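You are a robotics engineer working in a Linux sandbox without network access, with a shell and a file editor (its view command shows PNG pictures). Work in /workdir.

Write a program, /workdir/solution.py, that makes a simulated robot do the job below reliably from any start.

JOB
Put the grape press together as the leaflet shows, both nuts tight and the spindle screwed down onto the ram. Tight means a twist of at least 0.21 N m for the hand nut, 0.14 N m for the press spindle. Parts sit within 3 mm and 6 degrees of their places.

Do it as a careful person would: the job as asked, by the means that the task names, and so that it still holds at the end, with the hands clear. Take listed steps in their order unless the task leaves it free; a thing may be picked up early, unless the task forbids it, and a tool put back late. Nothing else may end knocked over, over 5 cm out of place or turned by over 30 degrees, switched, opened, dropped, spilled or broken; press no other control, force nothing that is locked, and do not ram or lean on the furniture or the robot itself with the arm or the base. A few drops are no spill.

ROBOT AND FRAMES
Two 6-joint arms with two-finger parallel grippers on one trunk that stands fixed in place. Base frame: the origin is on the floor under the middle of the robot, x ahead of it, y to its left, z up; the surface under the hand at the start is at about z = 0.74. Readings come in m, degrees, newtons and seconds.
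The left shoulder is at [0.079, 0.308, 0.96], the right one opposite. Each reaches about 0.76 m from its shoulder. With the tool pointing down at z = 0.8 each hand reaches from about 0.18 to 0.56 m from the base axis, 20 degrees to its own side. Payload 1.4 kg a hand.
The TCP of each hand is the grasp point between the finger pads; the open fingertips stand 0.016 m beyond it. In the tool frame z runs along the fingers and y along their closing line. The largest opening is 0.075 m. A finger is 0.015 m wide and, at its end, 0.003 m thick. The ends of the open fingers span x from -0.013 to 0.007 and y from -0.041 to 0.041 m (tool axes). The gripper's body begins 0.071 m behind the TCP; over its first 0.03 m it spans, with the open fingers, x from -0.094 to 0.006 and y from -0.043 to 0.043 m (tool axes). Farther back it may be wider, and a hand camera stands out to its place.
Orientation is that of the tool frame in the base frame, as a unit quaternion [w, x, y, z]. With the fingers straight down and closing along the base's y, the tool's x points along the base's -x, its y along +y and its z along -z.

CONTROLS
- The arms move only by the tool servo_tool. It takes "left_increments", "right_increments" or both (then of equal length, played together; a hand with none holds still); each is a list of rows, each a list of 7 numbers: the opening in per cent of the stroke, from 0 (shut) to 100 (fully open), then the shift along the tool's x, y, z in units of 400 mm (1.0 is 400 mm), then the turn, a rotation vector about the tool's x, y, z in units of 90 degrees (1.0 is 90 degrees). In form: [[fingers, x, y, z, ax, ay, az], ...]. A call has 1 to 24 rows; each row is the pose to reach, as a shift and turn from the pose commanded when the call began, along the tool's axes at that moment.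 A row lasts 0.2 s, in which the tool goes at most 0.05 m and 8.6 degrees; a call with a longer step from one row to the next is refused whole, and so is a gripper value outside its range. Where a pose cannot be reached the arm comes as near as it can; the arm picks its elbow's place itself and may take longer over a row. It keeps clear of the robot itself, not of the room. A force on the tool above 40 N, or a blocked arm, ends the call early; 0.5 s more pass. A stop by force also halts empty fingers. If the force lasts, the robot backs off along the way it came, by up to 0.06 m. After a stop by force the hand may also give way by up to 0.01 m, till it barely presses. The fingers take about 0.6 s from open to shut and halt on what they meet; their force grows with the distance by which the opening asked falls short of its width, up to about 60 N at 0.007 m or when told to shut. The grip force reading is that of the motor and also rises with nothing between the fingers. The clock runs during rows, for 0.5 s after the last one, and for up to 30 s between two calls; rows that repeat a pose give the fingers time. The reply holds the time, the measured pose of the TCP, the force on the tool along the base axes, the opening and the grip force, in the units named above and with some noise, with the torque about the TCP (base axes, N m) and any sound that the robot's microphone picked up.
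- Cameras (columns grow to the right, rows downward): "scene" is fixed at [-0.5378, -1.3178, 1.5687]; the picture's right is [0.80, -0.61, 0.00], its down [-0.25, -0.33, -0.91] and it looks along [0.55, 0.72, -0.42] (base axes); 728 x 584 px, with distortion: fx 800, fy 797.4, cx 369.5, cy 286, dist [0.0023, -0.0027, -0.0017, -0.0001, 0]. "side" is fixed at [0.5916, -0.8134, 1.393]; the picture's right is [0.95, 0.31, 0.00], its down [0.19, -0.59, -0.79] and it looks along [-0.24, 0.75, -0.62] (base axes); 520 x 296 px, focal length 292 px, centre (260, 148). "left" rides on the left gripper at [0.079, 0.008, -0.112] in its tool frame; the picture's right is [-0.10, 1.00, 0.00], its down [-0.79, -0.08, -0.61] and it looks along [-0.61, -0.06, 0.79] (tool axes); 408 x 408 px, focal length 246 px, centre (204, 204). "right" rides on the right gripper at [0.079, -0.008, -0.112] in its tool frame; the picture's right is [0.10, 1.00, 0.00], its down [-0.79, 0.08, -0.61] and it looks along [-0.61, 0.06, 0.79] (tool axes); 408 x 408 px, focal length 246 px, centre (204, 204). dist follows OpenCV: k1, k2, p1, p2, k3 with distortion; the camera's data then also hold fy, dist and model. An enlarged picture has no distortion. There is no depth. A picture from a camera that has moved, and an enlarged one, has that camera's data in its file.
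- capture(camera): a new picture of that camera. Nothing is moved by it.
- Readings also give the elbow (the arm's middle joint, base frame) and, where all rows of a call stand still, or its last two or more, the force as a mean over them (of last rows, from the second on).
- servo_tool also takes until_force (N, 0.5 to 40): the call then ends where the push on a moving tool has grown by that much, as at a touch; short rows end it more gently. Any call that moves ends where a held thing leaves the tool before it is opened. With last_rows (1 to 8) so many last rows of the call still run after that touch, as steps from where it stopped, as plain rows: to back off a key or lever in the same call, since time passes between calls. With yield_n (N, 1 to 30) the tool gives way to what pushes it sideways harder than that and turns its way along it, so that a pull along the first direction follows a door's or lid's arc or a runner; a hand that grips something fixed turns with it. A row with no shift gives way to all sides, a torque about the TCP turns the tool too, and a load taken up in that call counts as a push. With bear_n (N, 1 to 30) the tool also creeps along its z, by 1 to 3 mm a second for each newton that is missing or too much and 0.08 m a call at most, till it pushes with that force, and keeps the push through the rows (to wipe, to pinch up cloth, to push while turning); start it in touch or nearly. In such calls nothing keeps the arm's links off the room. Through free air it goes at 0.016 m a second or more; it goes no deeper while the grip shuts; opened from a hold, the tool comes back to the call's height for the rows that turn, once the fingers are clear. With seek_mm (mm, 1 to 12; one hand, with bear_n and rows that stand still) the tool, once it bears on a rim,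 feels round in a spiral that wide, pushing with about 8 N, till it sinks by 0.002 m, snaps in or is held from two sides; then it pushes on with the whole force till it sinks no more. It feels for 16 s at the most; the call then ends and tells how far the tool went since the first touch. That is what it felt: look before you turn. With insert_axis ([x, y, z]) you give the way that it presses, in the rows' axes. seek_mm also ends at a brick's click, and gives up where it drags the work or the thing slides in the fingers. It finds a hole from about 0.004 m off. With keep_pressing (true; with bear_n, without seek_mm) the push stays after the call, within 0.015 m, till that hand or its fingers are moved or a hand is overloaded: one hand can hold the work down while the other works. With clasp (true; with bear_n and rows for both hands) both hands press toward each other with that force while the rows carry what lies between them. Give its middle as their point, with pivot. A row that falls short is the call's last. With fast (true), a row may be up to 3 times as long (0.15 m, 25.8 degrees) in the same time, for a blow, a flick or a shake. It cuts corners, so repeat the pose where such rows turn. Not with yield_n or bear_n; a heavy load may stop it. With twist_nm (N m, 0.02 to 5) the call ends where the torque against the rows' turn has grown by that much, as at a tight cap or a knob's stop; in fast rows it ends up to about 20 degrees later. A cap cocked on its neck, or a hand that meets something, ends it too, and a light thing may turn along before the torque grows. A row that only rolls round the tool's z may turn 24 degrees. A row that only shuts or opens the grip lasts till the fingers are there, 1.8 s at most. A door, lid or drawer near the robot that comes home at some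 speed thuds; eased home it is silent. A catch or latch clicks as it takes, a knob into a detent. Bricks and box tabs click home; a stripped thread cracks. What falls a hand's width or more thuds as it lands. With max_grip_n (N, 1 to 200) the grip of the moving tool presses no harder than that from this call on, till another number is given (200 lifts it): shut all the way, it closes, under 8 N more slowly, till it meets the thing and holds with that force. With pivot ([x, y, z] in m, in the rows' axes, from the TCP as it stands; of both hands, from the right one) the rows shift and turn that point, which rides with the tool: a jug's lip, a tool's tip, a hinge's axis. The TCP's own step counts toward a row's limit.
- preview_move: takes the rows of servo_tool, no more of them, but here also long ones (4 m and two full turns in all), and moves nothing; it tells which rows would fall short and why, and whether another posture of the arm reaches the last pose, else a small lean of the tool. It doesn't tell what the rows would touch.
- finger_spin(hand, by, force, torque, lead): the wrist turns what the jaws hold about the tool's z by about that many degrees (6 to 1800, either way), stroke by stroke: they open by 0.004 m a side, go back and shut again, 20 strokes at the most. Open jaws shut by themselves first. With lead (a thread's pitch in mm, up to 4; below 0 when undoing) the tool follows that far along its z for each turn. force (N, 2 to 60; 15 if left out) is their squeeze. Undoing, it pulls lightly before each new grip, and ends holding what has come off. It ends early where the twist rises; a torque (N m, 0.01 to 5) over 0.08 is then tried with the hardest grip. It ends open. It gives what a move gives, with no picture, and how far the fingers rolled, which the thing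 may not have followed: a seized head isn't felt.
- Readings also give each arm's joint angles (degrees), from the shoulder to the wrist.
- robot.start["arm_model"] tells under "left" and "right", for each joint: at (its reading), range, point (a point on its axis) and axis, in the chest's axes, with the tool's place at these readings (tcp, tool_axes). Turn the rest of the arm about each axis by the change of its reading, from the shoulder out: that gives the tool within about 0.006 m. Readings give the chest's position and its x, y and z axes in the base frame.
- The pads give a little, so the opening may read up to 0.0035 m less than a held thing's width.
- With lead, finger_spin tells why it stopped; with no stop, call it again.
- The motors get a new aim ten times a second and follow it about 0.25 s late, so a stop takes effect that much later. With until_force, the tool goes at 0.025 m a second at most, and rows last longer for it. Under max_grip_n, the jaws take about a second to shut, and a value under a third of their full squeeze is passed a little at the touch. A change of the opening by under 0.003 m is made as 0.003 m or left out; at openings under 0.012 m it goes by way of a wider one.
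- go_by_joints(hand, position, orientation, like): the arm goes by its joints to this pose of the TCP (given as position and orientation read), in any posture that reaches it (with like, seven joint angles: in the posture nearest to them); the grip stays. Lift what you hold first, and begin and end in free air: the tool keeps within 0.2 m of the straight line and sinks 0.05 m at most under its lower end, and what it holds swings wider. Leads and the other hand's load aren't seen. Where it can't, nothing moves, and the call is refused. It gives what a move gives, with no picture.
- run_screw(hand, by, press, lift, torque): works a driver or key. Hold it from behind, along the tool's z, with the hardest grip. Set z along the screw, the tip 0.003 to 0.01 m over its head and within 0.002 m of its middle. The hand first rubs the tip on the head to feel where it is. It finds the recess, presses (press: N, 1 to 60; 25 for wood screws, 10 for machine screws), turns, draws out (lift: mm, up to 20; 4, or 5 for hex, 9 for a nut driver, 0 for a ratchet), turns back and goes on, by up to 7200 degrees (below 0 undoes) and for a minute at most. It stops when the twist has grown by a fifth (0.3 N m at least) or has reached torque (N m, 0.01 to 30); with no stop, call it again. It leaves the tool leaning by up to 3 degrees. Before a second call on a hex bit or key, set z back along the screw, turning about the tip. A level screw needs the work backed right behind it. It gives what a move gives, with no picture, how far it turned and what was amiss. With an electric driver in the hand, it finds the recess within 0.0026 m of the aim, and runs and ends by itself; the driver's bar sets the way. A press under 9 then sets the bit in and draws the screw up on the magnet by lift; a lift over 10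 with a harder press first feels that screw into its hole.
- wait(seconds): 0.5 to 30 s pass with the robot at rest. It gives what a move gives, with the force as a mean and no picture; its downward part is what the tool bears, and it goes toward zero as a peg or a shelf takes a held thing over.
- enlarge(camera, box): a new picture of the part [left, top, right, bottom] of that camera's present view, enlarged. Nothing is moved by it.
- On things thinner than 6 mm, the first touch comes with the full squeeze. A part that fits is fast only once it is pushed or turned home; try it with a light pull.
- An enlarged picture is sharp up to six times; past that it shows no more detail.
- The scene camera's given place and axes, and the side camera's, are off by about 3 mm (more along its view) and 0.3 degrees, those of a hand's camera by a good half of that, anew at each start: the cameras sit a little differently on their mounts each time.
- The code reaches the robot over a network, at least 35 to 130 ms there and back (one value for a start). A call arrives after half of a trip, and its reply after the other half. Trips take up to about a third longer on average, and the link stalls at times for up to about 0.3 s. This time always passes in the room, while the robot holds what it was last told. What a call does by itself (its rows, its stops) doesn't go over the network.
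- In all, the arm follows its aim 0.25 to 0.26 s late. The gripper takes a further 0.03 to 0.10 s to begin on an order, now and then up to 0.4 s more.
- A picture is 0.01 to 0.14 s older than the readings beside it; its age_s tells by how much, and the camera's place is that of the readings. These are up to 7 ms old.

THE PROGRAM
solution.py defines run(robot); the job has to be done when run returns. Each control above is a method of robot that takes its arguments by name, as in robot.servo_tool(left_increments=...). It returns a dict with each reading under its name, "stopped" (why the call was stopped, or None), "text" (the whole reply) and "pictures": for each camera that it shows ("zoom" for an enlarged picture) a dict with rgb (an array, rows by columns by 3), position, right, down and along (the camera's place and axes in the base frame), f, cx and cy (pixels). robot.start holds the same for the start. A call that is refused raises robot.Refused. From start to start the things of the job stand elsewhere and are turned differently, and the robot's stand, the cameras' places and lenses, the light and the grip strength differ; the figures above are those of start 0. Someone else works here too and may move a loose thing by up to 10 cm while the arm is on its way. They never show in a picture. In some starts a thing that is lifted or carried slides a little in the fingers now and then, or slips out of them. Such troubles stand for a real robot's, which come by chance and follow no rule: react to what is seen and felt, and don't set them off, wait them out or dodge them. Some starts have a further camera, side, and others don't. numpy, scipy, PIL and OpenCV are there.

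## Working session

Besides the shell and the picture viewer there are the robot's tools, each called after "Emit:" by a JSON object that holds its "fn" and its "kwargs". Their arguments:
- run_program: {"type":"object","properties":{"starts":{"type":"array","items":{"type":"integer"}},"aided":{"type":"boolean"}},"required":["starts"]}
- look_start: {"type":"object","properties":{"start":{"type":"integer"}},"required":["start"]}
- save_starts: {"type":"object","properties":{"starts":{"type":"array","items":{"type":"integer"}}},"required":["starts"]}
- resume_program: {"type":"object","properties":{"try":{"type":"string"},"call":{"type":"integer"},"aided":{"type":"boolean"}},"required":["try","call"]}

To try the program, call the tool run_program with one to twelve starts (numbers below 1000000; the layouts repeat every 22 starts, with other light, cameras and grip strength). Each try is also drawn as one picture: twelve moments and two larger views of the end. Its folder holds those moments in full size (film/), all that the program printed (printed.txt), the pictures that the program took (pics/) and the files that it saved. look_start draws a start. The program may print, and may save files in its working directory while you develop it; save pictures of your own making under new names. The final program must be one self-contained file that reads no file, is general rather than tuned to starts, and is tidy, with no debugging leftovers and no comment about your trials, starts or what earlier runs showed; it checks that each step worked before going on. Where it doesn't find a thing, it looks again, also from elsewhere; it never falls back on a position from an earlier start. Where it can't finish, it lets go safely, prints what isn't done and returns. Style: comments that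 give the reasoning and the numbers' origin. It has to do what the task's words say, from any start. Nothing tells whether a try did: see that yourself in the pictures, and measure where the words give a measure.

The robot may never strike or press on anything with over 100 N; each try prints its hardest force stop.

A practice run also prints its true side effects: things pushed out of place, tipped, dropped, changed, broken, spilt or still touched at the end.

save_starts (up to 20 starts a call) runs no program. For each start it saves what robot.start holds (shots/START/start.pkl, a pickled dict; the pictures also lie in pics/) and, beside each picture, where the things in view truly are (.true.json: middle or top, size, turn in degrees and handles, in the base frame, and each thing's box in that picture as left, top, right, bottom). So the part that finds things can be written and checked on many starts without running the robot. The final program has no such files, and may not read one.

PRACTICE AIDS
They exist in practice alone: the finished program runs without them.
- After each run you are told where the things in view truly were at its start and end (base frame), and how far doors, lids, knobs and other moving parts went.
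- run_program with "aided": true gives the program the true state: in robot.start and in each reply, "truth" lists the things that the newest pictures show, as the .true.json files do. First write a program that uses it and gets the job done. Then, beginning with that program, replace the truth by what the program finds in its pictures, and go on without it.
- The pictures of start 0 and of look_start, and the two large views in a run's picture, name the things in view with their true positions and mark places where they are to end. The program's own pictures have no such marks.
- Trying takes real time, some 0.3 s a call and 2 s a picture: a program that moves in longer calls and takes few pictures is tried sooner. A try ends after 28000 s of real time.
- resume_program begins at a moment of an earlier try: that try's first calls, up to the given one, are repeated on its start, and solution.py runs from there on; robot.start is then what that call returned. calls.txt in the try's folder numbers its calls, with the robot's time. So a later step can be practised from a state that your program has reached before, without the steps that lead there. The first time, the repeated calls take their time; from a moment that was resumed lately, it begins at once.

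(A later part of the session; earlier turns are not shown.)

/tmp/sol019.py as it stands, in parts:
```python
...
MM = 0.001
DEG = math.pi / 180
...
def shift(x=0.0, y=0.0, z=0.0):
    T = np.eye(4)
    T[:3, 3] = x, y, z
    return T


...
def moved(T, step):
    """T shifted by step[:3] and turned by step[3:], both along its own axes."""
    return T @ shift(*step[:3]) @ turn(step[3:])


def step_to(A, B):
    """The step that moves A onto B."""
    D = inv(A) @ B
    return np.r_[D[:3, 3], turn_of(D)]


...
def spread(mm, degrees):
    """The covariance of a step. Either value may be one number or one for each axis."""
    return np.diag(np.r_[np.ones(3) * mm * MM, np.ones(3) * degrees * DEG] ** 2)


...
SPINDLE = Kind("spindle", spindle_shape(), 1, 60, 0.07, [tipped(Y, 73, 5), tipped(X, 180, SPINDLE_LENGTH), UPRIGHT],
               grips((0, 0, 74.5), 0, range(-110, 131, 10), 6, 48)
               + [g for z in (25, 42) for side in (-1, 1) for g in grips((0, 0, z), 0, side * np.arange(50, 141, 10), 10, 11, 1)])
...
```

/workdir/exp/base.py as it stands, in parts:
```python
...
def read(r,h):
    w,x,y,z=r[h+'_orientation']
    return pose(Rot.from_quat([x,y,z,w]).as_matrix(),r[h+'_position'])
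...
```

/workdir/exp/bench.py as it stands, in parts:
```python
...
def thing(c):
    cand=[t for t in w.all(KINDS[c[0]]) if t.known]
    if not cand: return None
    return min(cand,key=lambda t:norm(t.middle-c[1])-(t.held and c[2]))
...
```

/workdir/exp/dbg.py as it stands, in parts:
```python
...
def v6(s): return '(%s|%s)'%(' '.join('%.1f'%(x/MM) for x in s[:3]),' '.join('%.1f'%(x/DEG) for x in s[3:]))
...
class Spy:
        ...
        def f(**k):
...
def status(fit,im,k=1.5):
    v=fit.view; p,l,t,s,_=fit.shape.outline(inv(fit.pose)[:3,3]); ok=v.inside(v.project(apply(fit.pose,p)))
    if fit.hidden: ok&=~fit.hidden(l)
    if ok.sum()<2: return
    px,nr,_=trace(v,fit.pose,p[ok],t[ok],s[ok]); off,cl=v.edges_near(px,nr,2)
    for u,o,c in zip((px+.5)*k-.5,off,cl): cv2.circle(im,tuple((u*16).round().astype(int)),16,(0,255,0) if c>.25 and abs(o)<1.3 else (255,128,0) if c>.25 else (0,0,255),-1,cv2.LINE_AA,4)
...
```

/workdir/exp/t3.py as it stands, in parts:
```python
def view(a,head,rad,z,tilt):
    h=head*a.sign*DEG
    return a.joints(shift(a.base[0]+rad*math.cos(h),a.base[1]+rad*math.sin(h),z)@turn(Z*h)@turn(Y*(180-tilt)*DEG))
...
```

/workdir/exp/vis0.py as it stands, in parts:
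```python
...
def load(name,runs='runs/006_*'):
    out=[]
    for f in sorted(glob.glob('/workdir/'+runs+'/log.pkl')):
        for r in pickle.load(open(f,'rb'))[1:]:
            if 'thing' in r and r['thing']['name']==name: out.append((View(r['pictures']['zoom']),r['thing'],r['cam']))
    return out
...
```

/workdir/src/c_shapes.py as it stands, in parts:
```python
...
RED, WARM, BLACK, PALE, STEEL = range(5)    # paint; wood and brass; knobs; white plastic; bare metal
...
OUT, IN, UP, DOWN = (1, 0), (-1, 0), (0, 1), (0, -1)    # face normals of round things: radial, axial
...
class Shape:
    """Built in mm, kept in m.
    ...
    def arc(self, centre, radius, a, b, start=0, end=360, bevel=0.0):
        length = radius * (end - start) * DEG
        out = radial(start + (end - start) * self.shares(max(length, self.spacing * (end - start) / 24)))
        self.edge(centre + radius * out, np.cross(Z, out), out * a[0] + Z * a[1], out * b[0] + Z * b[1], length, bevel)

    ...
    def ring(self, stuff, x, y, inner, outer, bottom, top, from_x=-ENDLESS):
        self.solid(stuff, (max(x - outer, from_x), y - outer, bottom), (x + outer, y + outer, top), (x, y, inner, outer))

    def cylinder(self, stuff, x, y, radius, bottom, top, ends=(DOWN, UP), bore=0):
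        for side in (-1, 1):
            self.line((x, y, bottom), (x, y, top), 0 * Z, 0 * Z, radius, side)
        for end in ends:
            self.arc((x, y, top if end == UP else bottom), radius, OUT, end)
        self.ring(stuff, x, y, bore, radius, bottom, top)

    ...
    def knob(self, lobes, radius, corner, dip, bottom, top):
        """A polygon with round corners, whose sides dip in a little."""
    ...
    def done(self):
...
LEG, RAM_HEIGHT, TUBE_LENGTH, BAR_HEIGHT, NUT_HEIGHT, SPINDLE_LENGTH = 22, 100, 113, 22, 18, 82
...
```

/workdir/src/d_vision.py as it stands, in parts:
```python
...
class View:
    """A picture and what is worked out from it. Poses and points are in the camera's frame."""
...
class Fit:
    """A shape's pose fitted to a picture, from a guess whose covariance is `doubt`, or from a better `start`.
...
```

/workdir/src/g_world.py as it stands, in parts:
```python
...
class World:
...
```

```bash
cd /workdir && cat src/j_job.py exp/dbg.py exp/bench.py; cat exp/heads.sh exp/brief.sh
```

```text
# ---------------------------------------------------------------------------
# The job
# ---------------------------------------------------------------------------
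BAR_SEAT = FLOOR + TUBE_LENGTH
NUT_SEAT = BAR_SEAT + BAR_HEIGHT
RAM_TOP = FLOOR + DISH_FLOOR + RAM_HEIGHT
NUT_START, SPINDLE_START = 155, 130     # how far they slide down before their threads catch
TRIES = 10


class EyePair(Socket):
    """A staple's place follows the two eyes as they truly stand."""

    def __init__(self, pan, halves, side):
        super().__init__(pan, STAPLE, shift(0, side * EYE_Y * MM, (FLOOR + EYE_TOP - LEG) * MM), over(LEG), True)
        self.halves = halves

    @property
    def pose(self):
        both = np.array([(EYE_X, y, EYE_TOP - LEG) for y in (-EYE_Y, EYE_Y)]) * MM
        eyes = np.vstack([apply(inv(self.owner.pose) @ half.pose, both) for half in self.halves])
        first, second = sorted(eyes[np.argsort(lengths(eyes - self.local[:3, 3]))[:2]].tolist())
        (x, y, _), (dx, dy, _) = np.add(first, second) / 2, np.subtract(second, first)
        return self.owner.pose @ placed(x, y, self.local[2, 3], math.atan2(dy, dx))


class Thread(Socket):
    """Where a knob is when it is tight. `start` is the place that it is screwed down from."""

    def __init__(self, owner, kind, x, tight, caught, top, pitch, torque):
        super().__init__(owner, kind, shift(x * MM, 0, tight * MM), guided=True)
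        self.start = Socket(owner, kind, shift(x * MM, 0, caught * MM), over(top - caught), True)
        self.pitch, self.torque, self.tight = pitch * MM, torque, False


def leaflet_steps(world):
    """The places in the press, in the leaflet's order. Those of one step may be filled in any order."""
    pan, bar, sides = world.one(PAN), world.one(BAR), (-1, 1)

    def on_pan(kind, x, z, stops, guided=False, yaw=0):
        return Socket(pan, kind, placed(x * MM, 0, z * MM, yaw), stops, guided)

    # A half has 2 to 3 mm of room between the dish (17 mm high) and the pan's ring (11.6 mm). It comes
    # down a little to the outside, clear of the dish and the other half, and moves in over the ring.
    sideways = (12, 95, 4), (12, 27, 2), (12, 14.5, 2), (0, 14.5, 1), (0, 2, 0.9)
    return [[on_pan(DISH, 0, FLOOR, [(0, 25, 4), (0, 11, 2.5), (0, 2, 0.8)])],
            [on_pan(HALF, 0, FLOOR, sideways, yaw=yaw) for yaw in (0, math.pi)],
            [EyePair(pan, world.all(HALF), side) for side in sides],
            [on_pan(RAM, 0, FLOOR + DISH_FLOOR, [(0, 92, 2.5), (0, 26, 2), (0, 16.5, 1.3), (0, 2, 0.9)])],
            [on_pan(TUBE, side * ROD_X, FLOOR, over(ROD_TOP - FLOOR), True) for side in sides],
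            [on_pan(BAR, 0, BAR_SEAT, over(ROD_TOP - BAR_SEAT), True)],
            [Thread(pan, NUT, side * ROD_X, NUT_SEAT, NUT_START, ROD_TOP, 1.25, 0.21) for side in sides],
            [Thread(bar, SPINDLE, 0, RAM_TOP - BAR_SEAT, SPINDLE_START - BAR_SEAT, BAR_HEIGHT, 3, 0.14)]]


class Job:
    def __init__(self, robot):
        self.world = World(robot)
        self.planner = Planner(self.world)
        self.workers = {hand: Worker(self.world, self.planner, hand) for hand in self.world.hands}
        self.steps = leaflet_steps(self.world)
        self.shunned = {thing: [] for thing in self.world.things}

    def worker(self, hand):
        """The hand's Worker, once the other arm is out of its way."""
        for other in self.workers.values():
            if other.hand is not hand:
                other.park()
        return self.workers[hand]

    def survey(self):
        """Looks from one place after another until all things are found."""
        for lookouts in LOOKOUTS:
            for hand in sorted(self.workers, key=lambda hand: self.workers[hand].parked):
                for lookout in lookouts:
                    if all(thing.known for thing in self.world.things):
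                        return
                    worker = self.worker(hand)
                    if not worker.held:
                        worker.arm.width = 10 * MM
                    worker.rise()
                    worker.travel(worker.posture(*lookout))
                    self.world.look(hand)
                    self.world.search(hand)

    def seated(self, goal):
        """Whether a part sits in the place, with a margin to the 3 mm and 6 degrees allowed."""
        thing = self.world.sitter(goal)
        if not thing:
            return False
        miss = goal.miss(thing)
        return goal.guided or (norm(miss[:3]) < 2.2 * MM and norm(miss[3:]) < 4 * DEG)

    def fill(self, goal):
        """Brings a part to its place in the press."""
        for _ in range(10):
            if self.seated(goal):
                return
            sitter = self.world.sitter(goal)
            loose = [thing for thing in self.world.all(goal.kind) if thing.known and thing.root is not goal.owner.root]
            routes = []
            for thing in [sitter] if sitter else [thing for thing in loose if thing.held] or loose:
                try:
                    routes.append((*self.planner.route(thing, goal, self.shunned[thing]), thing))
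                except Trouble:
                    continue
            if not routes:
                raise Trouble(f"no {goal.kind.name} can be brought to its place")
            hand, grip, place, _, thing = min(routes, key=lambda route: route[3])
            worker = self.worker(hand)
            if thing.held:
                worker.put(thing, place)
            else:
                self.shunned[thing].append((hand, grip.square))
                worker.pick(thing, grip)
                self.shunned[thing].pop()
        raise Trouble(f"the {goal.kind.name} doesn't stay in its place")

    def complete(self, goal):
        if not isinstance(goal, Thread):
            return self.fill(goal)
        self.fill(goal.start)
        thing = self.world.sitter(goal.start)
        hand, grip, angles = self.planner.strokes(thing, goal)
        self.worker(hand).screw(thing, goal, grip, angles)

    def take_stock(self):
        for worker in self.workers.values():
            thing = worker.held
            if thing and worker.arm.opening < 1.5 * MM:
                thing.known = False
                worker.arm.carry(0)

    def do(self):
        for worker in self.workers.values():
            worker.park()
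        self.survey()
        for step in self.steps:
            for goal in sorted(step, key=lambda goal: -apply(goal.pose, goal.kind.shape.middle)[0]):
                self.achieve(goal)
        for worker in self.workers.values():
            worker.park()

    def achieve(self, goal):
        for _ in range(3):
            try:
                self.survey()
                return self.complete(goal)
            except Trouble:
                self.take_stock()
        raise Trouble("giving up")


def run(robot):
    Job(robot).do()


# ======== development hooks
import pickle,time,traceback,sys
np.set_printoptions(precision=1,suppress=True,linewidth=200)
_L=open('say.txt','w'); G={'pic':0,'call':0,'t':0,'truth':[]}
def say(*a): print('[%d]'%G['call'],*a,file=_L,flush=True)
def v6(s): return '(%s|%s)'%(' '.join('%.1f'%(x/MM) for x in s[:3]),' '.join('%.1f'%(x/DEG) for x in s[3:]))
NAMES={'press pan':PAN,'strainer dish':DISH,'basket half':HALF,'brass staple':STAPLE,'spacer tube':TUBE,'press ram':RAM,'crossbar':BAR,'hand nut':NUT,'press spindle':SPINDLE,'spacer holder':TUBE_STAND,'press parts holder':HOLDER,'press leaflet':LEAFLET}
CEN={PAN:(0,-14,85),HALF:(32,0,42.5),LEAFLET:(0,159,-19.5)}
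def centre(kind,pose): return apply(pose,np.array(CEN[kind])*MM if kind in CEN else kind.shape.middle)
class Spy:
    def __init__(s,r): s.r=r; s.start=r.start; s.log=[]; s.Refused=r.Refused
    def __getattr__(s,n):
        def f(**k):
            G['call']+=1
            try: r=getattr(s.r,n)(**k)
            except s.Refused as e: say('REFUSED',n,e); raise
            G['last']=r; G['t']=r.get('time_s',G['t'])
            if r.get('pictures') and 'truth' in r: t=r['truth']; G['truth']=t['things'] if isinstance(t,dict) else t
            if r.get('pictures'):
                p=next(iter(r['pictures'].values())); G['npic']=G.get('npic',-1)+1; G.setdefault('pics',[]).append((G['npic'],{a:b for a,b in p.items() if a!='rgb'},k.get('box'),G['call']))
            if r.get('stopped'): say('STOP',r['stopped'])
            snd=[l for l in r.get('text','').splitlines() if 'sound' in l.lower() or 'heard' in l.lower()]
            if snd: say('SOUND',snd)
            s.log.append((n,k,{a:b for a,b in r.items() if a not in('pictures','truth')})); return r
        return f
def wrapm(cls,name,before=None,after=None):
    f=getattr(cls,name)
    def g(s,*a,**k):
        if before: before(s,*a,**k)
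        r=f(s,*a,**k)
        if after: after(s,r,*a,**k)
        return r
    setattr(cls,name,g)
def tr(thing):
    c=[t for t in G['truth'] if NAMES.get(t['name']) is thing.kind]
    return min(c,key=lambda t:norm(centre(thing.kind,thing.pose)-t['centre'])) if c else None
def flush_pic():
    if G.get('im') is not None and G.get('drawn'): cv2.imwrite('ov%04d.jpg'%G['imcall'],G['im'],[cv2.IMWRITE_JPEG_QUALITY,85])
    G['im']=None
def _pic(s,view,camera,points=None):
    flush_pic(); G['im']=cv2.resize(view.rgb.astype('u1')[...,::-1],None,fx=1.5,fy=1.5,interpolation=cv2.INTER_CUBIC); G['imcall']=G['call']; G['drawn']=0; G['zoom']=points is not None
wrapm(World,'picture',after=_pic)
def status(fit,im,k=1.5):
    v=fit.view; p,l,t,s,_=fit.shape.outline(inv(fit.pose)[:3,3]); ok=v.inside(v.project(apply(fit.pose,p)))
    if fit.hidden: ok&=~fit.hidden(l)
    if ok.sum()<2: return
    px,nr,_=trace(v,fit.pose,p[ok],t[ok],s[ok]); off,cl=v.edges_near(px,nr,2)
    for u,o,c in zip((px+.5)*k-.5,off,cl): cv2.circle(im,tuple((u*16).round().astype(int)),16,(0,255,0) if c>.25 and abs(o)<1.3 else (255,128,0) if c>.25 else (0,0,255),-1,cv2.LINE_AA,4)
def _fit(s,fit,view,camera,thing,*a,**k): G['fit']=fit; G.setdefault('fits',[]).append(fit)
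wrapm(World,'fit',after=_fit)
_track=World.track
def track(s,view,camera,thing):
    G['fit']=None; G['fits']=[]; b=inv(camera.pose)@thing.pose; r=_track(s,view,camera,thing); f=G['fit']
    if f is not None and f.pixels>0:
        status(f,G['im']); G['drawn']=1
        if thing in G.get('watch',()) or r is False:
            G.setdefault('notes',[]).append('%s%s %s %.2f/%.2f/%.2f d%.1f'%('z:' if G['zoom'] else '',thing.kind.name.split()[-1][:4],{True:'ok',False:'GONE',None:'no'}[r],f.share,f.support,f.colour,norm(apply(inv(camera.pose)@thing.pose,thing.shape.middle)-apply(b,thing.shape.middle))/MM))
    return r
World.track=track
_study=Worker.study
def study(s,thing,place=None,*a,**k):
    G['watch']=[thing]+([place.owner] if place and place.owner else []); G['notes']=[]
    try: return _study(s,thing,place,*a,**k)
    finally:
        o=''; t=tr(thing)
        if place:
            o='miss'+v6(place.miss(thing)); tp=place.owner and tr(place.owner)
            if t and tp:
                R=turn(-Z*tp['yaw']*DEG)[:3,:3]; e=place.owner.pose[:3,:3].T@(centre(thing.kind,thing.pose)-centre(place.owner.kind,place.owner.pose))-R@np.subtract(t['centre'],tp['centre']); o+=' err%s t%s'%(e/MM,t['tilt'])
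        elif t: o='tilt%s'%t['tilt']
        say('  study',', '.join(G['notes']),o); G['watch']=[]; flush_pic()
Worker.study=study
def lean(T): return math.acos(-T[2,2])/DEG
wrapm(Worker,'pick',lambda s,t,g:say('PICK',s.arm.side,t.kind.name,'at',t.middle/MM,'cost %.1f'%g.cost,'t=%.0f'%G['t']),lambda s,r,t,g:say(' held',v6(step_to(g.square.pose,t.grip.pose)),'open %.1f'%(s.arm.opening/MM),'tilt %.0f'%lean(s.hand.pose)))
wrapm(Worker,'put',lambda s,t,p:say('PUT',s.arm.side,t.kind.name,p.owner and p.owner.kind.name,p.pose[:3,3]/MM,'t=%.0f'%G['t']))
wrapm(Worker,'settle',lambda s,*a:G.update(c0=G['call'],e0=gap(s.hand.pose,a[0])),lambda s,r,T,*a:say('   settle',v6(G['e0']),G['call']-G['c0'],v6(gap(s.hand.pose,T))))
wrapm(Worker,'creep',lambda s,*a:G.update(c0=G['call']),lambda s,r,T,w:say('   creep',w/MM,G['call']-G['c0'],'lag %.1f'%(r/MM),v6(gap(T,s.hand.pose))))
wrapm(Worker,'screw',lambda s,t,th,g,a:say('SCREW',s.arm.side,t.kind.name,'lean %.0f'%lean(g.pose),a[[0,-1]]/DEG,'t=%.0f'%G['t']))
wrapm(Worker,'lower',None,lambda s,r,T,*a:say('   lower',r,v6(gap(T,s.hand.pose))))
wrapm(Worker,'travel',lambda s,q:G.update(c0=G['call']),lambda s,r,q:say('   travel',G['call']-G['c0'],v6(gap(s.arm.tool(q),s.hand.pose))))
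def _conf(s,r,thing,camera,rivals):
    t=tr(thing); f=max(G['fits'],key=lambda f:f.merit); g=rivals[0][0]; P=camera.pose@f.pose; e=t and (centre(thing.kind,P)-t['centre'])/MM
    if G.get('im') is not None: status(f,G['im']); G['drawn']=1
    say('  confirm',thing.kind.name,r,'%.2f/%.2f/%.2f'%(g.share,g.support,g.colour),'z %.2f/%.2f'%(f.support,f.colour),np.round(centre(thing.kind,P)/MM),'tilt %.0f'%(math.acos(min(1,P[2,2]))/DEG),e,'WRONG' if t and thing.kind is not LEAFLET and r!=(norm(e)<25) else '')
wrapm(World,'confirm',lambda *a:G.update(fits=[]),_conf)
wrapm(Job,'survey',None,lambda s,r,*a:say('SURVEY missing',[t.kind.name for t in s.world.things if not t.known]))
_ti=Trouble.__init__
def _tinit(s,*a):
    _ti(s,*a)
    if 'no hand gets' not in a[0]: say('TROUBLE',*a); print('T%d'%G['call'],*a)
Trouble.__init__=_tinit
import io,base64,zlib
def _consts():
    c={'SIEVE':SIEVE}
    for i,k in enumerate(KINDS):
        c['k%d'%i]=k; c['s%d'%i]=k.shape
        for j,g in enumerate(k.grips): c['g%d_%d'%(i,j)]=g
    return c
def snapshot(job,name):
    ids={id(v):k for k,v in _consts().items()}; ids[id(job.world.robot)]='robot'
    for k,v in list(globals().items()):
        if isinstance(v,type) and v.__module__==Job.__module__: ids[id(v)]='C:'+k
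    class P(pickle.Pickler):
        def persistent_id(s,o): return ids.get(id(o))
    for c in job.world.cameras.values(): c.whole.rgb=c.whole.tones=c.whole.blind=None
    P(open(name,'wb')).dump(job)
def restore(data,robot):
    c=dict(_consts(),robot=robot)
    class U(pickle.Unpickler):
        def persistent_load(s,k): return globals()[k[2:]] if k.startswith('C:') else c[k]
    return U(io.BytesIO(data)).load()
def _snap(s,goal):
    G['job']=s
    if G.get('skip'): return
    say('GOAL',goal.kind.name); snapshot(s,'job%04d.pkl'%G['call'])
_ach=Job.achieve
def achieve(s,goal):
    if getattr(goal,'dev_done',0): return
    _snap(s,goal); _ach(s,goal); goal.dev_done=1
Job.achieve=achieve
EV=[]
def _code(place):
    job=G['job']
    if place is None: return None
    if place.owner is None: return ('table',KINDS.index(place.kind),place.local)
    for i,r in enumerate(job.world.racks):
        if r is place: return ('rack',i)
    for i,st in enumerate(job.steps):
        for j,g in enumerate(st):
            if g is place: return ('goal',i,j)
            if getattr(g,'start',None) is place: return ('start',i,j)
def _th(t): return (KINDS.index(t.kind),t.middle,t.held)
def event(cls,name,enc):
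    f=getattr(cls,name)
    def g(s,*a,**k):
        if G.get('inev'): return f(s,*a,**k)
        w=G['job'].world; G['inev']=1; G['pics']=[]; e=dict(name=name,call=G['call'],arms=[(h.arm.q.copy(),h.arm.read.copy(),h.arm.opening) for h in w.hands],**enc(s,*a,**k))
        try: return f(s,*a,**k)
        finally: G['inev']=0; e['pics']=G['pics']; e['truth']=G['truth']; EV.append(e)
    setattr(cls,name,g)
event(World,'look',lambda s,h,*a:dict(side=h.arm.side))
event(World,'search',lambda s,h,*a:dict(side=h.arm.side))
event(Worker,'study',lambda s,t,p=None:dict(side=s.arm.side,thing=_th(t),place=_code(p)))
event(World,'grasp',lambda s,h,t,g:dict(side=h.arm.side,thing=_th(t),grip=g.pose))
event(World,'release',lambda s,t,p:dict(thing=_th(t),place=_code(p)))
wrapm(Job,'__init__',None,lambda s,r,robot:G.update(job=s))
RESUME=None
def _resumed(robot):
    G['call']=RESUME[0]; job=restore(zlib.decompress(base64.b64decode(RESUME[1])),robot); G['job']=job
    if len(RESUME)>2: return RESUME[2](job)
    for step in job.steps:
        for goal in sorted(step, key=lambda goal: -apply(goal.pose, goal.kind.shape.middle)[0]): job.achieve(goal)
    for w in job.workers.values(): w.park()
_run0=run
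def _run(robot): return _resumed(robot) if RESUME else _run0(robot)
def run(robot):
    robot=Spy(robot); t0=time.time(); c0=time.process_time()
    try: _run(robot)
    except BaseException: say(traceback.format_exc()); print(traceback.format_exc()[-120:])
    finally:
        flush_pic(); pickle.dump(robot.log,open('log.pkl','wb')); pickle.dump((robot.start,EV),open('events.pkl','wb')); print('calls',G['call'],'real %.0f cpu %.0f sim %.0f'%(time.time()-t0,time.process_time()-c0,G['t']))
# bench.py RUN [from to] : open-loop replay of the vision events of a run with the present sources
import sys,os,glob,pickle,json,time
run_name=[a for a in sys.argv[1:] if 'start' in a][0]; nums=[int(a) for a in sys.argv[1:] if a.isdigit()]; LO,HI=(nums+[0,99999][len(nums):])
D='/workdir/runs/'+run_name; O='/tmp/b_'+run_name; os.makedirs(O,exist_ok=True); os.chdir(O)
for f in glob.glob('ov*.jpg'): os.remove(f)
exec(''.join(open(f).read() for f in sorted(glob.glob('/workdir/src/*.py')))+open('/workdir/exp/dbg.py').read())
for a in sys.argv[1:]:
    if a.endswith('.py') and 'bench' not in a: exec(open('/workdir/'+a).read())
F=[f for f in sorted(glob.glob(D+'/pics/*.png')) if '/000_' not in f]; st,events=pickle.load(open(D+'/events.pkl','rb'))
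class Rb:
    start=st
    def get(s,p): G['call']=p[3]; return dict(p[1],rgb=cv2.imread(F[p[0]])[...,::-1])
    def capture(s,camera):
        c=[p for p in s.pics if p[2] is None]; p=c[min(s.n,len(c)-1)]; s.n+=1; s.whole=s.get(p); return {'pictures':{camera:s.whole}}
    def enlarge(s,camera,box):
        c=[p for p in s.pics if p[2] is not None]; d=lambda p:np.abs(np.subtract(p[2],box)).max()
        if c and d(min(c,key=d))<(0.3 if s.name=='search' else 9)*(box[2]-box[0]): return {'pictures':{'zoom':s.get(min(c,key=d))}}
        p=s.whole; k=408/(box[2]-box[0]); im=cv2.resize(p['rgb'][box[1]:box[3],box[0]:box[2]],(408,408),interpolation=cv2.INTER_CUBIC)
        return {'pictures':{'zoom':dict(p,rgb=im,f=p['f']*k,cx=(p['cx']-box[0])*k,cy=(p['cy']-box[1])*k)}}
R=Rb(); job=Job(R); G['inev']=1; t0=time.time(); first=0
snaps=sorted(f for f in glob.glob('/tmp/snap_%s_*.pkl'%run_name) if int(f[-8:-4])<=LO)
if snaps and LO: job=restore(open(snaps[-1],'rb').read(),R); first=int(snaps[-1][-8:-4]); G['job']=job
w=job.world
def thing(c):
    cand=[t for t in w.all(KINDS[c[0]]) if t.known]
    if not cand: return None
    return min(cand,key=lambda t:norm(t.middle-c[1])-(t.held and c[2]))
def place(c):
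    if c is None: return None
    if c[0]=='table': return Socket(None,KINDS[c[1]],c[2])
    if c[0]=='rack': return w.racks[c[1]]
    g=job.steps[c[1]][c[2]]; return g.start if c[0]=='start' else g
last=None
for e in events:
    if e['call']<first or e['call']>HI: continue
    if e['name']=='study' and not e['thing'][2] and last!='study' and last!='release' and not LO: snapshot(job,'/tmp/snap_%s_%04d.pkl'%(run_name,e['call']))
    last=e['name']
    if e['name']=='look' and not LO: snapshot(job,'/tmp/snap_%s_%04d.pkl'%(run_name,e['call']))
    if e['name']=='search' and all(t.known for t in w.things): continue
    for h,(q,read,o) in zip(w.hands,e['arms']): h.arm.q,h.arm.read,h.arm.opening=q,read,o
    R.pics,R.n,R.name=e['pics'],0,e['name']; G['call']=e['call']; G['truth']=e['truth']; hand=w.hands[e.get('side')=='right']
    t=thing(e['thing']) if 'thing' in e else 1
    if t is None: say('no thing',e['name'],KINDS[e['thing'][0]].name); continue
    try:
        if e['name']=='look': w.look(hand)
        elif e['name']=='search': w.search(hand); say('search: missing',[t.kind.name for t in w.things if not t.known])
        elif e['name']=='study': job.workers[hand].study(t,place(e['place']))
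        elif e['name']=='grasp': say('PICK',t.kind.name); w.grasp(hand,t,Grip(e['grip'],0))
        elif e['name']=='release': say('RELEASE',t.kind.name); w.release(t,place(e['place']))
    except Trouble: pass
flush_pic(); print('%.0f s'%(time.time()-t0))
#!/bin/bash
grep -E "PICK|PUT|GOAL|TROUBLE|STOP|SOUND|SCREW|SURVEY|REFUSED" /workdir/runs/$1/say.txt | grep -v "missing \[\]" | sed -E 's/ +/ /g' | cut -c1-150 | head -${2:-60}
#!/bin/bash
# brief.sh RUN from to [width]
awk -v a=${2:-0} -v b=${3:-99999} '{n=substr($1,2)+0} n>=a && n<=b' /workdir/runs/$1/say.txt | sed -E 's/ ok [0-9.]+\/([0-9.]+)\/[0-9.]+ d/ \1 d/g; s/ +/ /g' | cut -c1-${4:-190}
```

```bash
cd /workdir && export OMP_NUM_THREADS=1 OPENBLAS_NUM_THREADS=1; grep -n -E "dish|TROUBLE" /tmp/b_019_start0/say.txt | head -20 | cut -c1-200; ls /tmp/b_019_start0 | head -40 | tr '\n' ' '; cat mont.py
```

```text
8:[11]   confirm strainer dish True 1.00/0.89/0.98 z 1.00/0.98 [302. 260. 749.] tilt 0 None 
41:[62]   study dish ok 1.00/1.00/0.98 d4.2, z:dish ok 1.00/1.00/0.98 d0.1 
42:[66]   study dish ok 1.00/1.00/0.98 d1.0, z:dish ok 1.00/1.00/0.98 d0.1 
43:[70] PICK strainer dish
44:[73]   study dish ok 1.00/1.00/0.98 d5.3, z:dish ok 1.00/1.00/0.98 d0.0 
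45:[77]   study pan ok 0.44/0.93/0.75 d4.3, dish ok 1.00/1.00/0.94 d0.1, z:pan ok 0.23/0.98/0.87 d0.2, z:dish ok 1.00/1.00/0.94 d0.0 miss(-7.3 -4.6 32.2|-0.6 1.0 -0.0)
46:[80]   study pan ok 0.43/0.93/0.69 d0.5, dish ok 1.00/1.00/0.94 d0.1, z:pan ok 0.19/0.95/0.84 d0.1, z:dish ok 1.00/1.00/0.94 d0.0 miss(-3.7 -2.6 20.4|-0.5 0.7 -0.0)
47:[87] TROUBLE the strainer dish isn't seen where it should be
48:[87]   study pan no 0.26/0.47/0.21 d0.0, dish GONE 0.45/0.13/0.29 d0.0, z:pan no 0.54/0.53/0.26 d0.0, z:dish GONE 1.00/0.12/0.78 d0.0, pan no 0.26/0.47/0.21 d0.0, dish GONE 0.45/0.09/0.33 d0.0, z:p
ov0006.jpg ov0007.jpg ov0008.jpg ov0009.jpg ov0010.jpg ov0011.jpg ov0012.jpg ov0013.jpg ov0014.jpg ov0015.jpg ov0016.jpg ov0017.jpg ov0019.jpg ov0021.jpg ov0022.jpg ov0023.jpg ov0024.jpg ov0026.jpg ov0028.jpg ov0029.jpg ov0031.jpg ov0033.jpg ov0035.jpg ov0037.jpg ov0038.jpg ov0040.jpg ov0041.jpg ov0044.jpg ov0046.jpg ov0048.jpg ov0051.jpg ov0053.jpg ov0055.jpg ov0057.jpg ov0058.jpg ov0061.jpg ov0062.jpg ov0065.jpg ov0066.jpg ov0072.jpg #!/usr/bin/env python3
import sys,cv2,numpy as np,os
out,cols,size=sys.argv[1],int(sys.argv[2]),int(sys.argv[3])
ims=[]
for f in sys.argv[4:]:
    i=cv2.imread(f); s=size/max(i.shape[:2]); i=cv2.resize(i,None,fx=s,fy=s,interpolation=cv2.INTER_CUBIC if s>1 else cv2.INTER_AREA)
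    cv2.putText(i,os.path.basename(f)[:-4],(3,13),0,.45,(0,255,255),1); ims.append(i)
H=max(i.shape[0] for i in ims)
ims=[cv2.copyMakeBorder(i,0,H-i.shape[0],0,size-i.shape[1],0) for i in ims]
while len(ims)%cols: ims.append(ims[0]*0)
cv2.imwrite(out,np.vstack([np.hstack(ims[i:i+cols]) for i in range(0,len(ims),cols)]))
```

View /workdir/start0/pics/000_side.png

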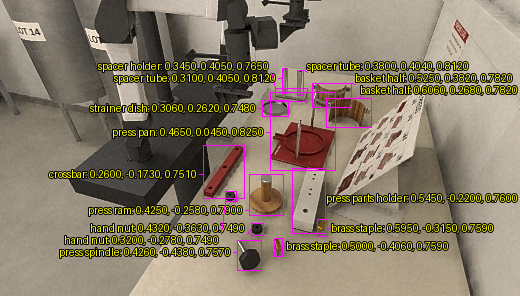

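```bash
cd /workdir && sed -n 48,56p /tmp/b_019_start0/say.txt | cut -c1-260; bash exp/brief.sh 019_start0 77 100; python3 - <<'P'
import pickle,glob
st,ev=pickle.load(open('runs/019_start0/events.pkl','rb'))
F=[f for f in sorted(glob.glob('runs/019_start0/pics/*.png')) if '/000_' not in f]
for e in ev:
    if 75<e['call']<100: print(e['name'],e['call'],[(p[0],p[3],F[p[0]][-16:]) for p in e['pics']])
P
```

```text
[87]   study pan no 0.26/0.47/0.21 d0.0, dish GONE 0.45/0.13/0.29 d0.0, z:pan no 0.54/0.53/0.26 d0.0, z:dish GONE 1.00/0.12/0.78 d0.0, pan no 0.26/0.47/0.21 d0.0, dish GONE 0.45/0.09/0.33 d0.0, z:pan no 0.54/0.54/0.26 d0.0, z:dish GONE 1.00/0.10/0.90 d0.0 miss
[77] study pan 0.93 d3.9, dish 1.00 d0.1, z:dish 1.00 d0.0, z:pan 0.98 d0.3 miss(-7.2 -4.5 33.1|-0.6 0.9 -0.0) err[-0.2 -0.1 -0.4] t1
[78] settle (3.4 -1.6 2.6|-0.3 -0.5 -0.0) 0 (3.4 -1.6 2.6|-0.3 -0.5 -0.0)
[80] study pan 0.93 d0.5, dish 1.00 d0.1, z:dish 1.00 d0.0, z:pan 0.96 d0.1 miss(-3.6 -2.5 21.3|-0.5 0.7 -0.0) err[-0.9 0.1 -0.2] t1
[81] settle (3.5 -1.9 3.0|-0.4 -0.7 0.1) 1 (2.2 -1.6 2.0|-0.2 -0.3 0.0)
[85] creep [ 0. 0. 14.] 4 lag -0.9 (-1.4 1.2 -0.9|0.2 0.6 0.2)
[87] study pan 0.91 d0.5, dish 1.00 d0.1, z:dish 1.00 d0.0, z:pan 0.93 d0.4 miss(-1.7 -1.3 9.8|-0.5 0.7 -0.0) err[-0.7 0.1 0.3] t1
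[90] creep [0. 0. 9.] 3 lag -0.9 (-1.4 0.5 -0.9|0.3 0.3 0.1)
[92] study pan 0.92 d0.3, dish 1.00 d0.1, z:dish 1.00 d0.1, z:pan 0.89 d0.1 miss(-1.9 -0.6 0.8|-0.1 0.5 -0.0) err[-0.1 -0.3 -0.7] t0
[94] settle (1.3 -1.2 0.8|-0.4 -0.3 -0.1) 2 (0.3 -0.1 0.6|-0.1 -0.1 -0.3)
[96] creep [0. 0. 4.5] 2 lag 3.0 (1.2 1.0 3.0|-0.1 0.0 0.3)
[96] lower True (1.2 1.0 0.5|-0.1 0.0 0.3)
study 78 [(53, 79, 'ics/096_left.png'), (54, 80, 'ics/097_zoom.png')]
study 85 [(55, 86, 'cs/1000_zoom.png'), (56, 87, 'cs/1008_left.png')]
```

```bash
cd /workdir && export OMP_NUM_THREADS=1 OPENBLAS_NUM_THREADS=1; sed -i "s|F=\[f for f in sorted(glob.glob(D+'/pics/\*.png')) if|F=[f for f in sorted(glob.glob(D+'/pics/*.png'),key=lambda f:int(f.split('/')[-1].split('_')[0])) if|" exp/bench.py; grep -n "^F=" exp/bench.py; grep -h "confirm spindle" /tmp/b_019_start*/say.txt | cut -c1-150; echo; grep -H "confirm spindle" runs/019*/say.txt | cut -c1-170
```

```text
9:F=[f for f in sorted(glob.glob(D+'/pics/*.png'),key=lambda f:int(f.split('/')[-1].split('_')[0])) if '/000_' not in f]; st,events=pickle.load(open(D+'/events.pkl','rb'))
[14]   confirm spindle True 0.82/0.94/0.99 z 0.75/0.99 [ 410. -437.  758.] tilt 73 None 
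[20]   confirm spindle False 0.62/0.66/0.99 z 0.48/0.28 [ 171. -487.  754.] tilt 72 None 
[28]   confirm spindle False 1.00/0.77/0.97 z 0.44/0.93 [ 505. -551.  757.] tilt 73 None 
[32]   confirm spindle False 0.57/0.68/0.71 z 0.35/0.59 [585. -78. 756.] tilt 72 None 
[47]   confirm spindle False 1.00/0.95/0.99 z 0.66/0.99 [ 558. -234.  754.] tilt 71 None 
[51]   confirm spindle False 0.93/0.72/0.99 z 0.47/0.10 [185. 427. 757.] tilt 73 None 
[59]   confirm spindle False 1.00/0.93/0.99 z 0.59/0.99 [ 552. -234.  754.] tilt 70 None 
[44]   confirm spindle True 0.95 0.72 [ 553.6 -289.2  756.9] None

runs/019_start0/say.txt:[14]   confirm spindle True 0.94 0.70 [ 424.7 -430.2  757.6] [-1.3  7.8  0.6]
runs/019_start1/say.txt:[20]   confirm spindle False 0.73 0.50 [ 170.2 -489.4  756.9] [-388.8 -261.4   -0.1]
runs/019_start1/say.txt:[28]   confirm spindle False 0.80 0.39 [ 500.3 -554.   756.9] [ -58.7 -326.    -0.1]
runs/019_start1/say.txt:[47]   confirm spindle False 0.95 0.61 [ 564.1 -236.6  756.9] [ 5.1 -8.6 -0.1]
runs/019_start1/say.txt:[51]   confirm spindle False 0.79 0.49 [197.6 414.2 756.9] [-361.4  642.2   -0.1]
runs/019_start1/say.txt:[59]   confirm spindle False 0.93 0.53 [ 560.5 -235.4  756.9] [ 1.5 -7.4 -0.1]
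runs/019_start1/say.txt:[66]   confirm spindle False 0.95 0.39 [ 562.5 -243.9  756.9] [  3.5 -15.9  -0.1]
runs/019_start1/say.txt:[73]   confirm spindle False 0.71 0.31 [  31.6 -971.6  756.9] [-527.4 -743.6   -0.1]
runs/019_start1/say.txt:[77]   confirm spindle False 0.80 0.63 [ 427.4 -731.6  756.9] [-131.6 -503.6   -0.1]
runs/019_start1/say.txt:[78]   confirm spindle False 0.67 0.30 [ 400.2 -615.6  756.9] [-158.8 -387.6   -0.1]
runs/019_start1/say.txt:[91]   confirm spindle False 0.94 0.66 [ 560.5 -239.3  756.9] [  1.5 -11.3  -0.1]
runs/019_start1/say.txt:[99]   confirm spindle False 0.84 0.41 [482.1 826.5 756.9] [ -76.9 1054.5   -0.1]
runs/019_start1/say.txt:[112]   confirm spindle False 0.93 0.65 [ 548.2 -231.5  756.9] [-10.8  -3.5  -0.1]
runs/019_start1/say.txt:[113]   confirm spindle False 0.77 0.44 [ 541.3 -294.2  756.9] [-17.7 -66.2  -0.1]
runs/019_start1/say.txt:[117]   confirm spindle True 0.96 0.77 [ 551.3 -232.5  756.8] [-7.7 -4.5 -0.2]
runs/019_start4/say.txt:[12]   confirm spindle False 0.65 0.49 [184.5 201.1 780.7] [-455.5  158.1   23.7]
runs/019_start4/say.txt:[26]   confirm spindle False 0.93 0.58 [628.2  47.5 756.9] [-11.8   4.5  -0.1]
runs/019_start4/say.txt:[34]   confirm spindle True 0.97 0.51 [622.   37.6 764.5] [-18.   -5.4   7.5]
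runs/019_start7/say.txt:[39]   confirm spindle False 0.68 0.40 [764.4 380.7 756.9] [204.4 663.7  -0.1]
runs/019_start7/say.txt:[44]   confirm spindle True 0.95 0.71 [ 551.2 -290.3  756.9] [-8.8 -7.3 -0.1]
```

```bash
cd /workdir && python3 mont.py mine/m.png 3 420 /tmp/b_019_start0/ov0014.jpg /tmp/b_019_start1/ov0047.jpg /tmp/b_019_start1/ov0059.jpg; python3 - <<'P'
import pickle,glob
for r,c in (('019_start0',14),('019_start1',47),('019_start1',59),('019_start1',117),('019_start4',26),('019_start7',44)):
    st,ev=pickle.load(open('runs/%s/events.pkl'%r,'rb'))
    F=[f for f in sorted(glob.glob('runs/%s/pics/*.png'%r),key=lambda f:int(f.split('/')[-1].split('_')[0])) if '/000_' not in f]
    for e in ev:
        for p in e['pics']:
            if p[3]==c: print(F[p[0]],p[2])
P
```

```text
runs/019_start0/pics/017_zoom.png [0, 262, 68, 330]
runs/019_start1/pics/056_zoom.png [68, 186, 136, 254]
runs/019_start1/pics/071_zoom.png [164, 34, 232, 102]
runs/019_start1/pics/141_zoom.png [246, 173, 314, 241]
runs/019_start4/pics/033_zoom.png [290, 88, 358, 156]
runs/019_start7/pics/055_zoom.png [58, 202, 126, 270]
```

View /workdir/mine/m.png

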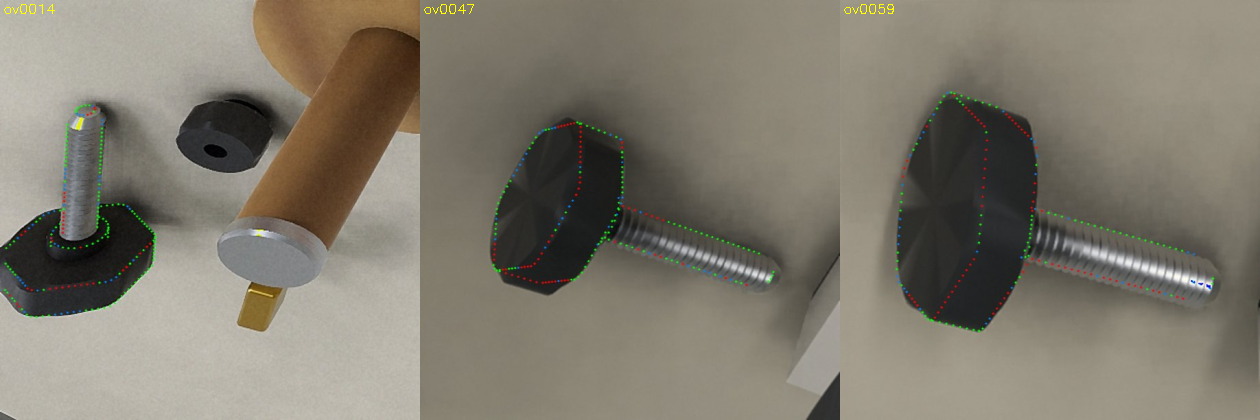

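```bash
cd /workdir && export OMP_NUM_THREADS=1 OPENBLAS_NUM_THREADS=1; cat exp/base.py | head -30; cat > exp/x_sp.py <<'P'
_c=World.confirm
def conf(s,thing,camera,rivals):
    r=_c(s,thing,camera,rivals)
    if thing.kind is SPINDLE and rivals[0][0].support>0.9:
        f=max(G['fits'],key=lambda f:f.merit); pickle.dump((f.view.rgb,f.view.focal,f.view.centre,f.pose,camera.pose),open('/tmp/sp_%s_%d.pkl'%(run_name,G['call']),'wb'))
    return r
World.confirm=conf
P
(python3 exp/bench.py 019_start1 0 62 exp/x_sp.py &  python3 exp/bench.py 019_start0 0 20 exp/x_sp.py; python3 exp/bench.py 019_start4 0 36 exp/x_sp.py;  wait); ls /tmp/sp_*
```

```text
import pickle, math, time
import numpy as np
from scipy.spatial.transform import Rotation as Rot
np.set_printoptions(precision=4,suppress=True,linewidth=170)
SGN={'left':-1,'right':1}
BASE={'left':np.array([.06,.3,.96]),'right':np.array([.06,-.3,.96])}
def Rx(a): c,s=math.cos(a),math.sin(a); return np.array([[1,0,0],[0,c,-s],[0,s,c]])
def Ry(a): c,s=math.cos(a),math.sin(a); return np.array([[c,0,s],[0,1,0],[-s,0,c]])
def Rz(a): c,s=math.cos(a),math.sin(a); return np.array([[c,-s,0],[s,c,0],[0,0,1]])
def pose(R=None,p=(0,0,0)):
    T=np.eye(4); T[:3,3]=p
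    if R is not None: T[:3,:3]=R
    return T
inv=np.linalg.inv
def tool(p,yaw=0,tilt=0,roll=0):
    # yaw: heading of the tool's -x; tilt: fingers swung toward the heading
    return pose(Rz(math.radians(yaw))@Ry(math.pi-math.radians(tilt))@Rz(math.radians(roll)),p)
def read(r,h):
    w,x,y,z=r[h+'_orientation']
    return pose(Rot.from_quat([x,y,z,w]).as_matrix(),r[h+'_position'])
def canon(h,ang):
    a=np.radians(ang); s=SGN[h]
    return np.array([s*a[0],a[1],a[3],a[4],s*(a[5]-math.pi/2),s*a[6]])
def fk(h,q):
    R=Rz(q[0]); p=BASE[h]+R@[.02,0,0]
    p=p+R@Ry(q[1])@[0,0,.264]
    p=p+R@Ry(q[1]+q[2])@[-.06,0,.245]
    R=R@Ry(q[1]+q[2]+q[3]); p=p+R@[0,0,.074]
    R=R@Rx(q[4])@Rz(q[5])
    return pose(R,p+R@[.044,0,.1663])
45 s
93 s
160 s
/tmp/sp_019_start0_14.pkl
/tmp/sp_019_start1_47.pkl
/tmp/sp_019_start1_59.pkl
/tmp/sp_019_start4_26.pkl
/tmp/sp_019_start4_34.pkl
```

```bash
cd /workdir && export OMP_NUM_THREADS=1 OPENBLAS_NUM_THREADS=1; cat > exp/t_sp.py <<'P'
import glob,os
os.chdir('/tmp')
exec(''.join(open(f).read() for f in sorted(glob.glob('/workdir/src/*.py')))+open('/workdir/exp/dbg.py').read())
ims=[]
for f in sorted(glob.glob('/tmp/sp_*.pkl')):
    rgb,fo,c,P,C=pickle.load(open(f,'rb')); v=View(rgb,fo,c); rng=np.random.default_rng(0); fits=[]
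    for k in range(60):
        s=moved(P@shift(0,0,.06),np.r_[0,0,0,rng.normal(0,4*DEG,2),rng.uniform(-30,30)*DEG])@shift(0,0,-.06)
        fits.append(Fit(v,SPINDLE.shape,s,spread(8,(8,8,20)),None,None,2*MM))
    b=max(fits,key=lambda f:f.merit); W=C@b.pose
    print(f,np.sort([round(100*f.support) for f in fits])[::-1][:20],v6(step_to(P,b.pose)),'tilt %.1f'%(math.acos(W[2,2])/DEG),'tipz %.1f'%(W[2,3]/MM),'roll %.0f'%((math.atan2(W[2,1],W[2,0])/DEG)%60))
    im=cv2.resize(rgb.astype('u1')[...,::-1],None,fx=1.5,fy=1.5,interpolation=cv2.INTER_CUBIC); im=(255*(im/255.)**.6).astype('u1'); status(b,im); ims.append(im)
ims.append(ims[0]*0)
cv2.imwrite('/workdir/mine/m.png',cv2.resize(np.vstack([np.hstack(ims[:3]),np.hstack(ims[3:6])]),None,fx=.75,fy=.75,interpolation=cv2.INTER_AREA))
P
python3 exp/t_sp.py
```

```text
/tmp/sp_019_start0_14.pkl [80 79 79 79 78 78 77 77 77 77 76 76 76 76 76 76 75 74 74 71] (-11.2 8.0 -12.6|0.5 -0.5 -1.1) tilt 73.0 tipz 754.2 roll 56
/tmp/sp_019_start1_47.pkl [78 76 74 73 69 69 68 68 68 67 67 67 67 66 66 64 63 63 63 63] (-11.8 -11.6 6.9|-0.4 0.0 -33.3) tilt 70.9 tipz 753.2 roll 31
/tmp/sp_019_start1_59.pkl [63 63 63 63 61 59 59 59 58 57 54 54 54 54 54 54 53 53 53 53] (-3.8 -12.6 6.1|-0.2 0.6 7.2) tilt 70.4 tipz 752.8 roll 34
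/tmp/sp_019_start4_26.pkl [62 61 60 60 58 58 58 57 57 57 57 57 57 57 56 56 56 56 56 56] (-1.3 7.5 1.4|6.4 -5.2 -10.0) tilt 69.8 tipz 750.7 roll 48
/tmp/sp_019_start4_34.pkl [72 69 68 67 67 67 67 66 66 66 66 66 65 65 65 64 64 64 64 63] (-1.5 -4.8 -2.0|1.5 -0.9 10.1) tilt 74.0 tipz 758.4 roll 25
```

View /workdir/mine/m.png

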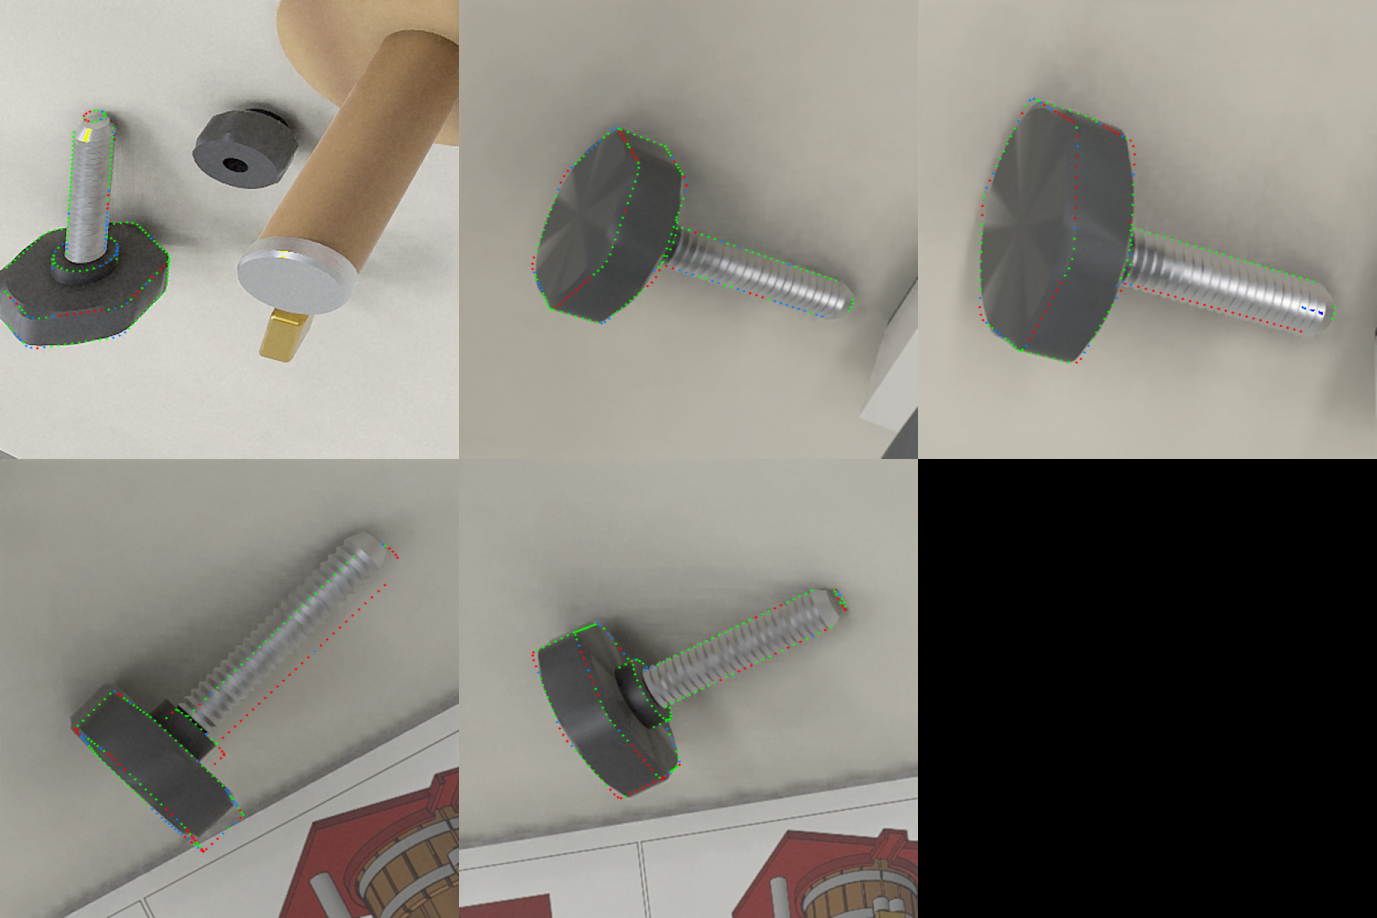

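```bash
cd /workdir && export OMP_NUM_THREADS=1 OPENBLAS_NUM_THREADS=1; cat > exp/t_sp2.py <<'P'
import glob,os
os.chdir('/tmp')
exec(''.join(open(f).read() for f in sorted(glob.glob('/workdir/src/*.py')))+open('/workdir/exp/dbg.py').read())
def mk(p):
    s = Shape(2)
    s.knob(6, p[0], p[1], p[2], p[3], p[4])
    s.ring(BLACK, 0, 0, 0, 20, 66.5, SPINDLE_LENGTH - 0.5)
    s.cylinder(BLACK, 0, 0, p[5], p[6], 66.5, ends=(DOWN,))
    s.cylinder(STEEL, 0, 0, p[7], 5, p[6], ends=())
    s.arc(p[8] * Z, 3, (1, -1), DOWN)
    s.ring(STEEL, 0, 0, 0, 3, 0, 5)
    return s.done()
data=[]
for f in sorted(glob.glob('/tmp/sp_*.pkl')):
    rgb,fo,c,P,C=pickle.load(open(f,'rb')); v=View(rgb,fo,c); rng=np.random.default_rng(0); fits=[]
    for k in range(40):
        s=moved(P@shift(0,0,.06),np.r_[0,0,0,rng.normal(0,4*DEG,2),rng.uniform(-30,30)*DEG])@shift(0,0,-.06)
        fits.append(Fit(v.halved,SPINDLE.shape,s,spread(8,(8,8,20)),None,None,2*MM))
    b=max(fits,key=lambda f:f.merit); print(np.sort([round(100*f.support) for f in fits])[::-1][:20],round(b.scale)); data.append([v,b.pose])
def score(p,keep=False):
    sh=mk(p); t=0
    for d in data:
        for v in (d[0].halved,d[0]):
            f=Fit(v,sh,d[1],spread(8,(8,8,20)),None,None,.5*MM); t+=f.support
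        if keep: d[1]=f.pose
    return t/len(data)/2
p=np.array([25,5.5,.1,67.8,81.2,9.2,60.5,5.5,0]); st=np.array([.4,1.5,.3,.4,.4,.3,.5,.2,.5]); best=score(p,1)
for it in range(4):
    for k in range(len(p)):
        for sg in (1,-1):
            q=p.copy(); q[k]+=sg*st[k]; s=score(q)
            if s>best+.002: p,best=q,s; break
    best=score(p,1); print(np.round(p,2).tolist(),best)
P
python3 exp/t_sp2.py
```

```text
[92 92 91 90 88 87 87 86 86 85 83 80 80 77 77 74 73 73 70 70] 1205
[84 83 83 83 83 82 82 82 82 81 80 80 79 76 74 74 74 73 73 73] 1544
[85 84 81 80 79 72 72 72 71 69 68 67 67 67 66 66 66 65 65 64] 1893
[71 71 70 69 69 66 66 66 65 65 65 65 65 65 65 65 64 64 64 64] 1618
[84 84 84 84 83 83 82 82 81 81 80 77 77 77 76 76 75 75 74 72] 1530
[24.6, 5.5, 0.1, 68.2, 81.2, 9.2, 61.0, 5.5, 0.0] 0.8034753731311849
[24.6, 5.5, 0.1, 68.2, 81.2, 9.2, 61.0, 5.5, 0.0] 0.796229931123747
[24.6, 5.5, -0.2, 68.6, 81.2, 9.2, 61.0, 5.5, 0.0] 0.809276042003337
[24.6, 7.0, -0.2, 68.6, 81.2, 9.2, 61.0, 5.5, 0.0] 0.8146738484416641
```

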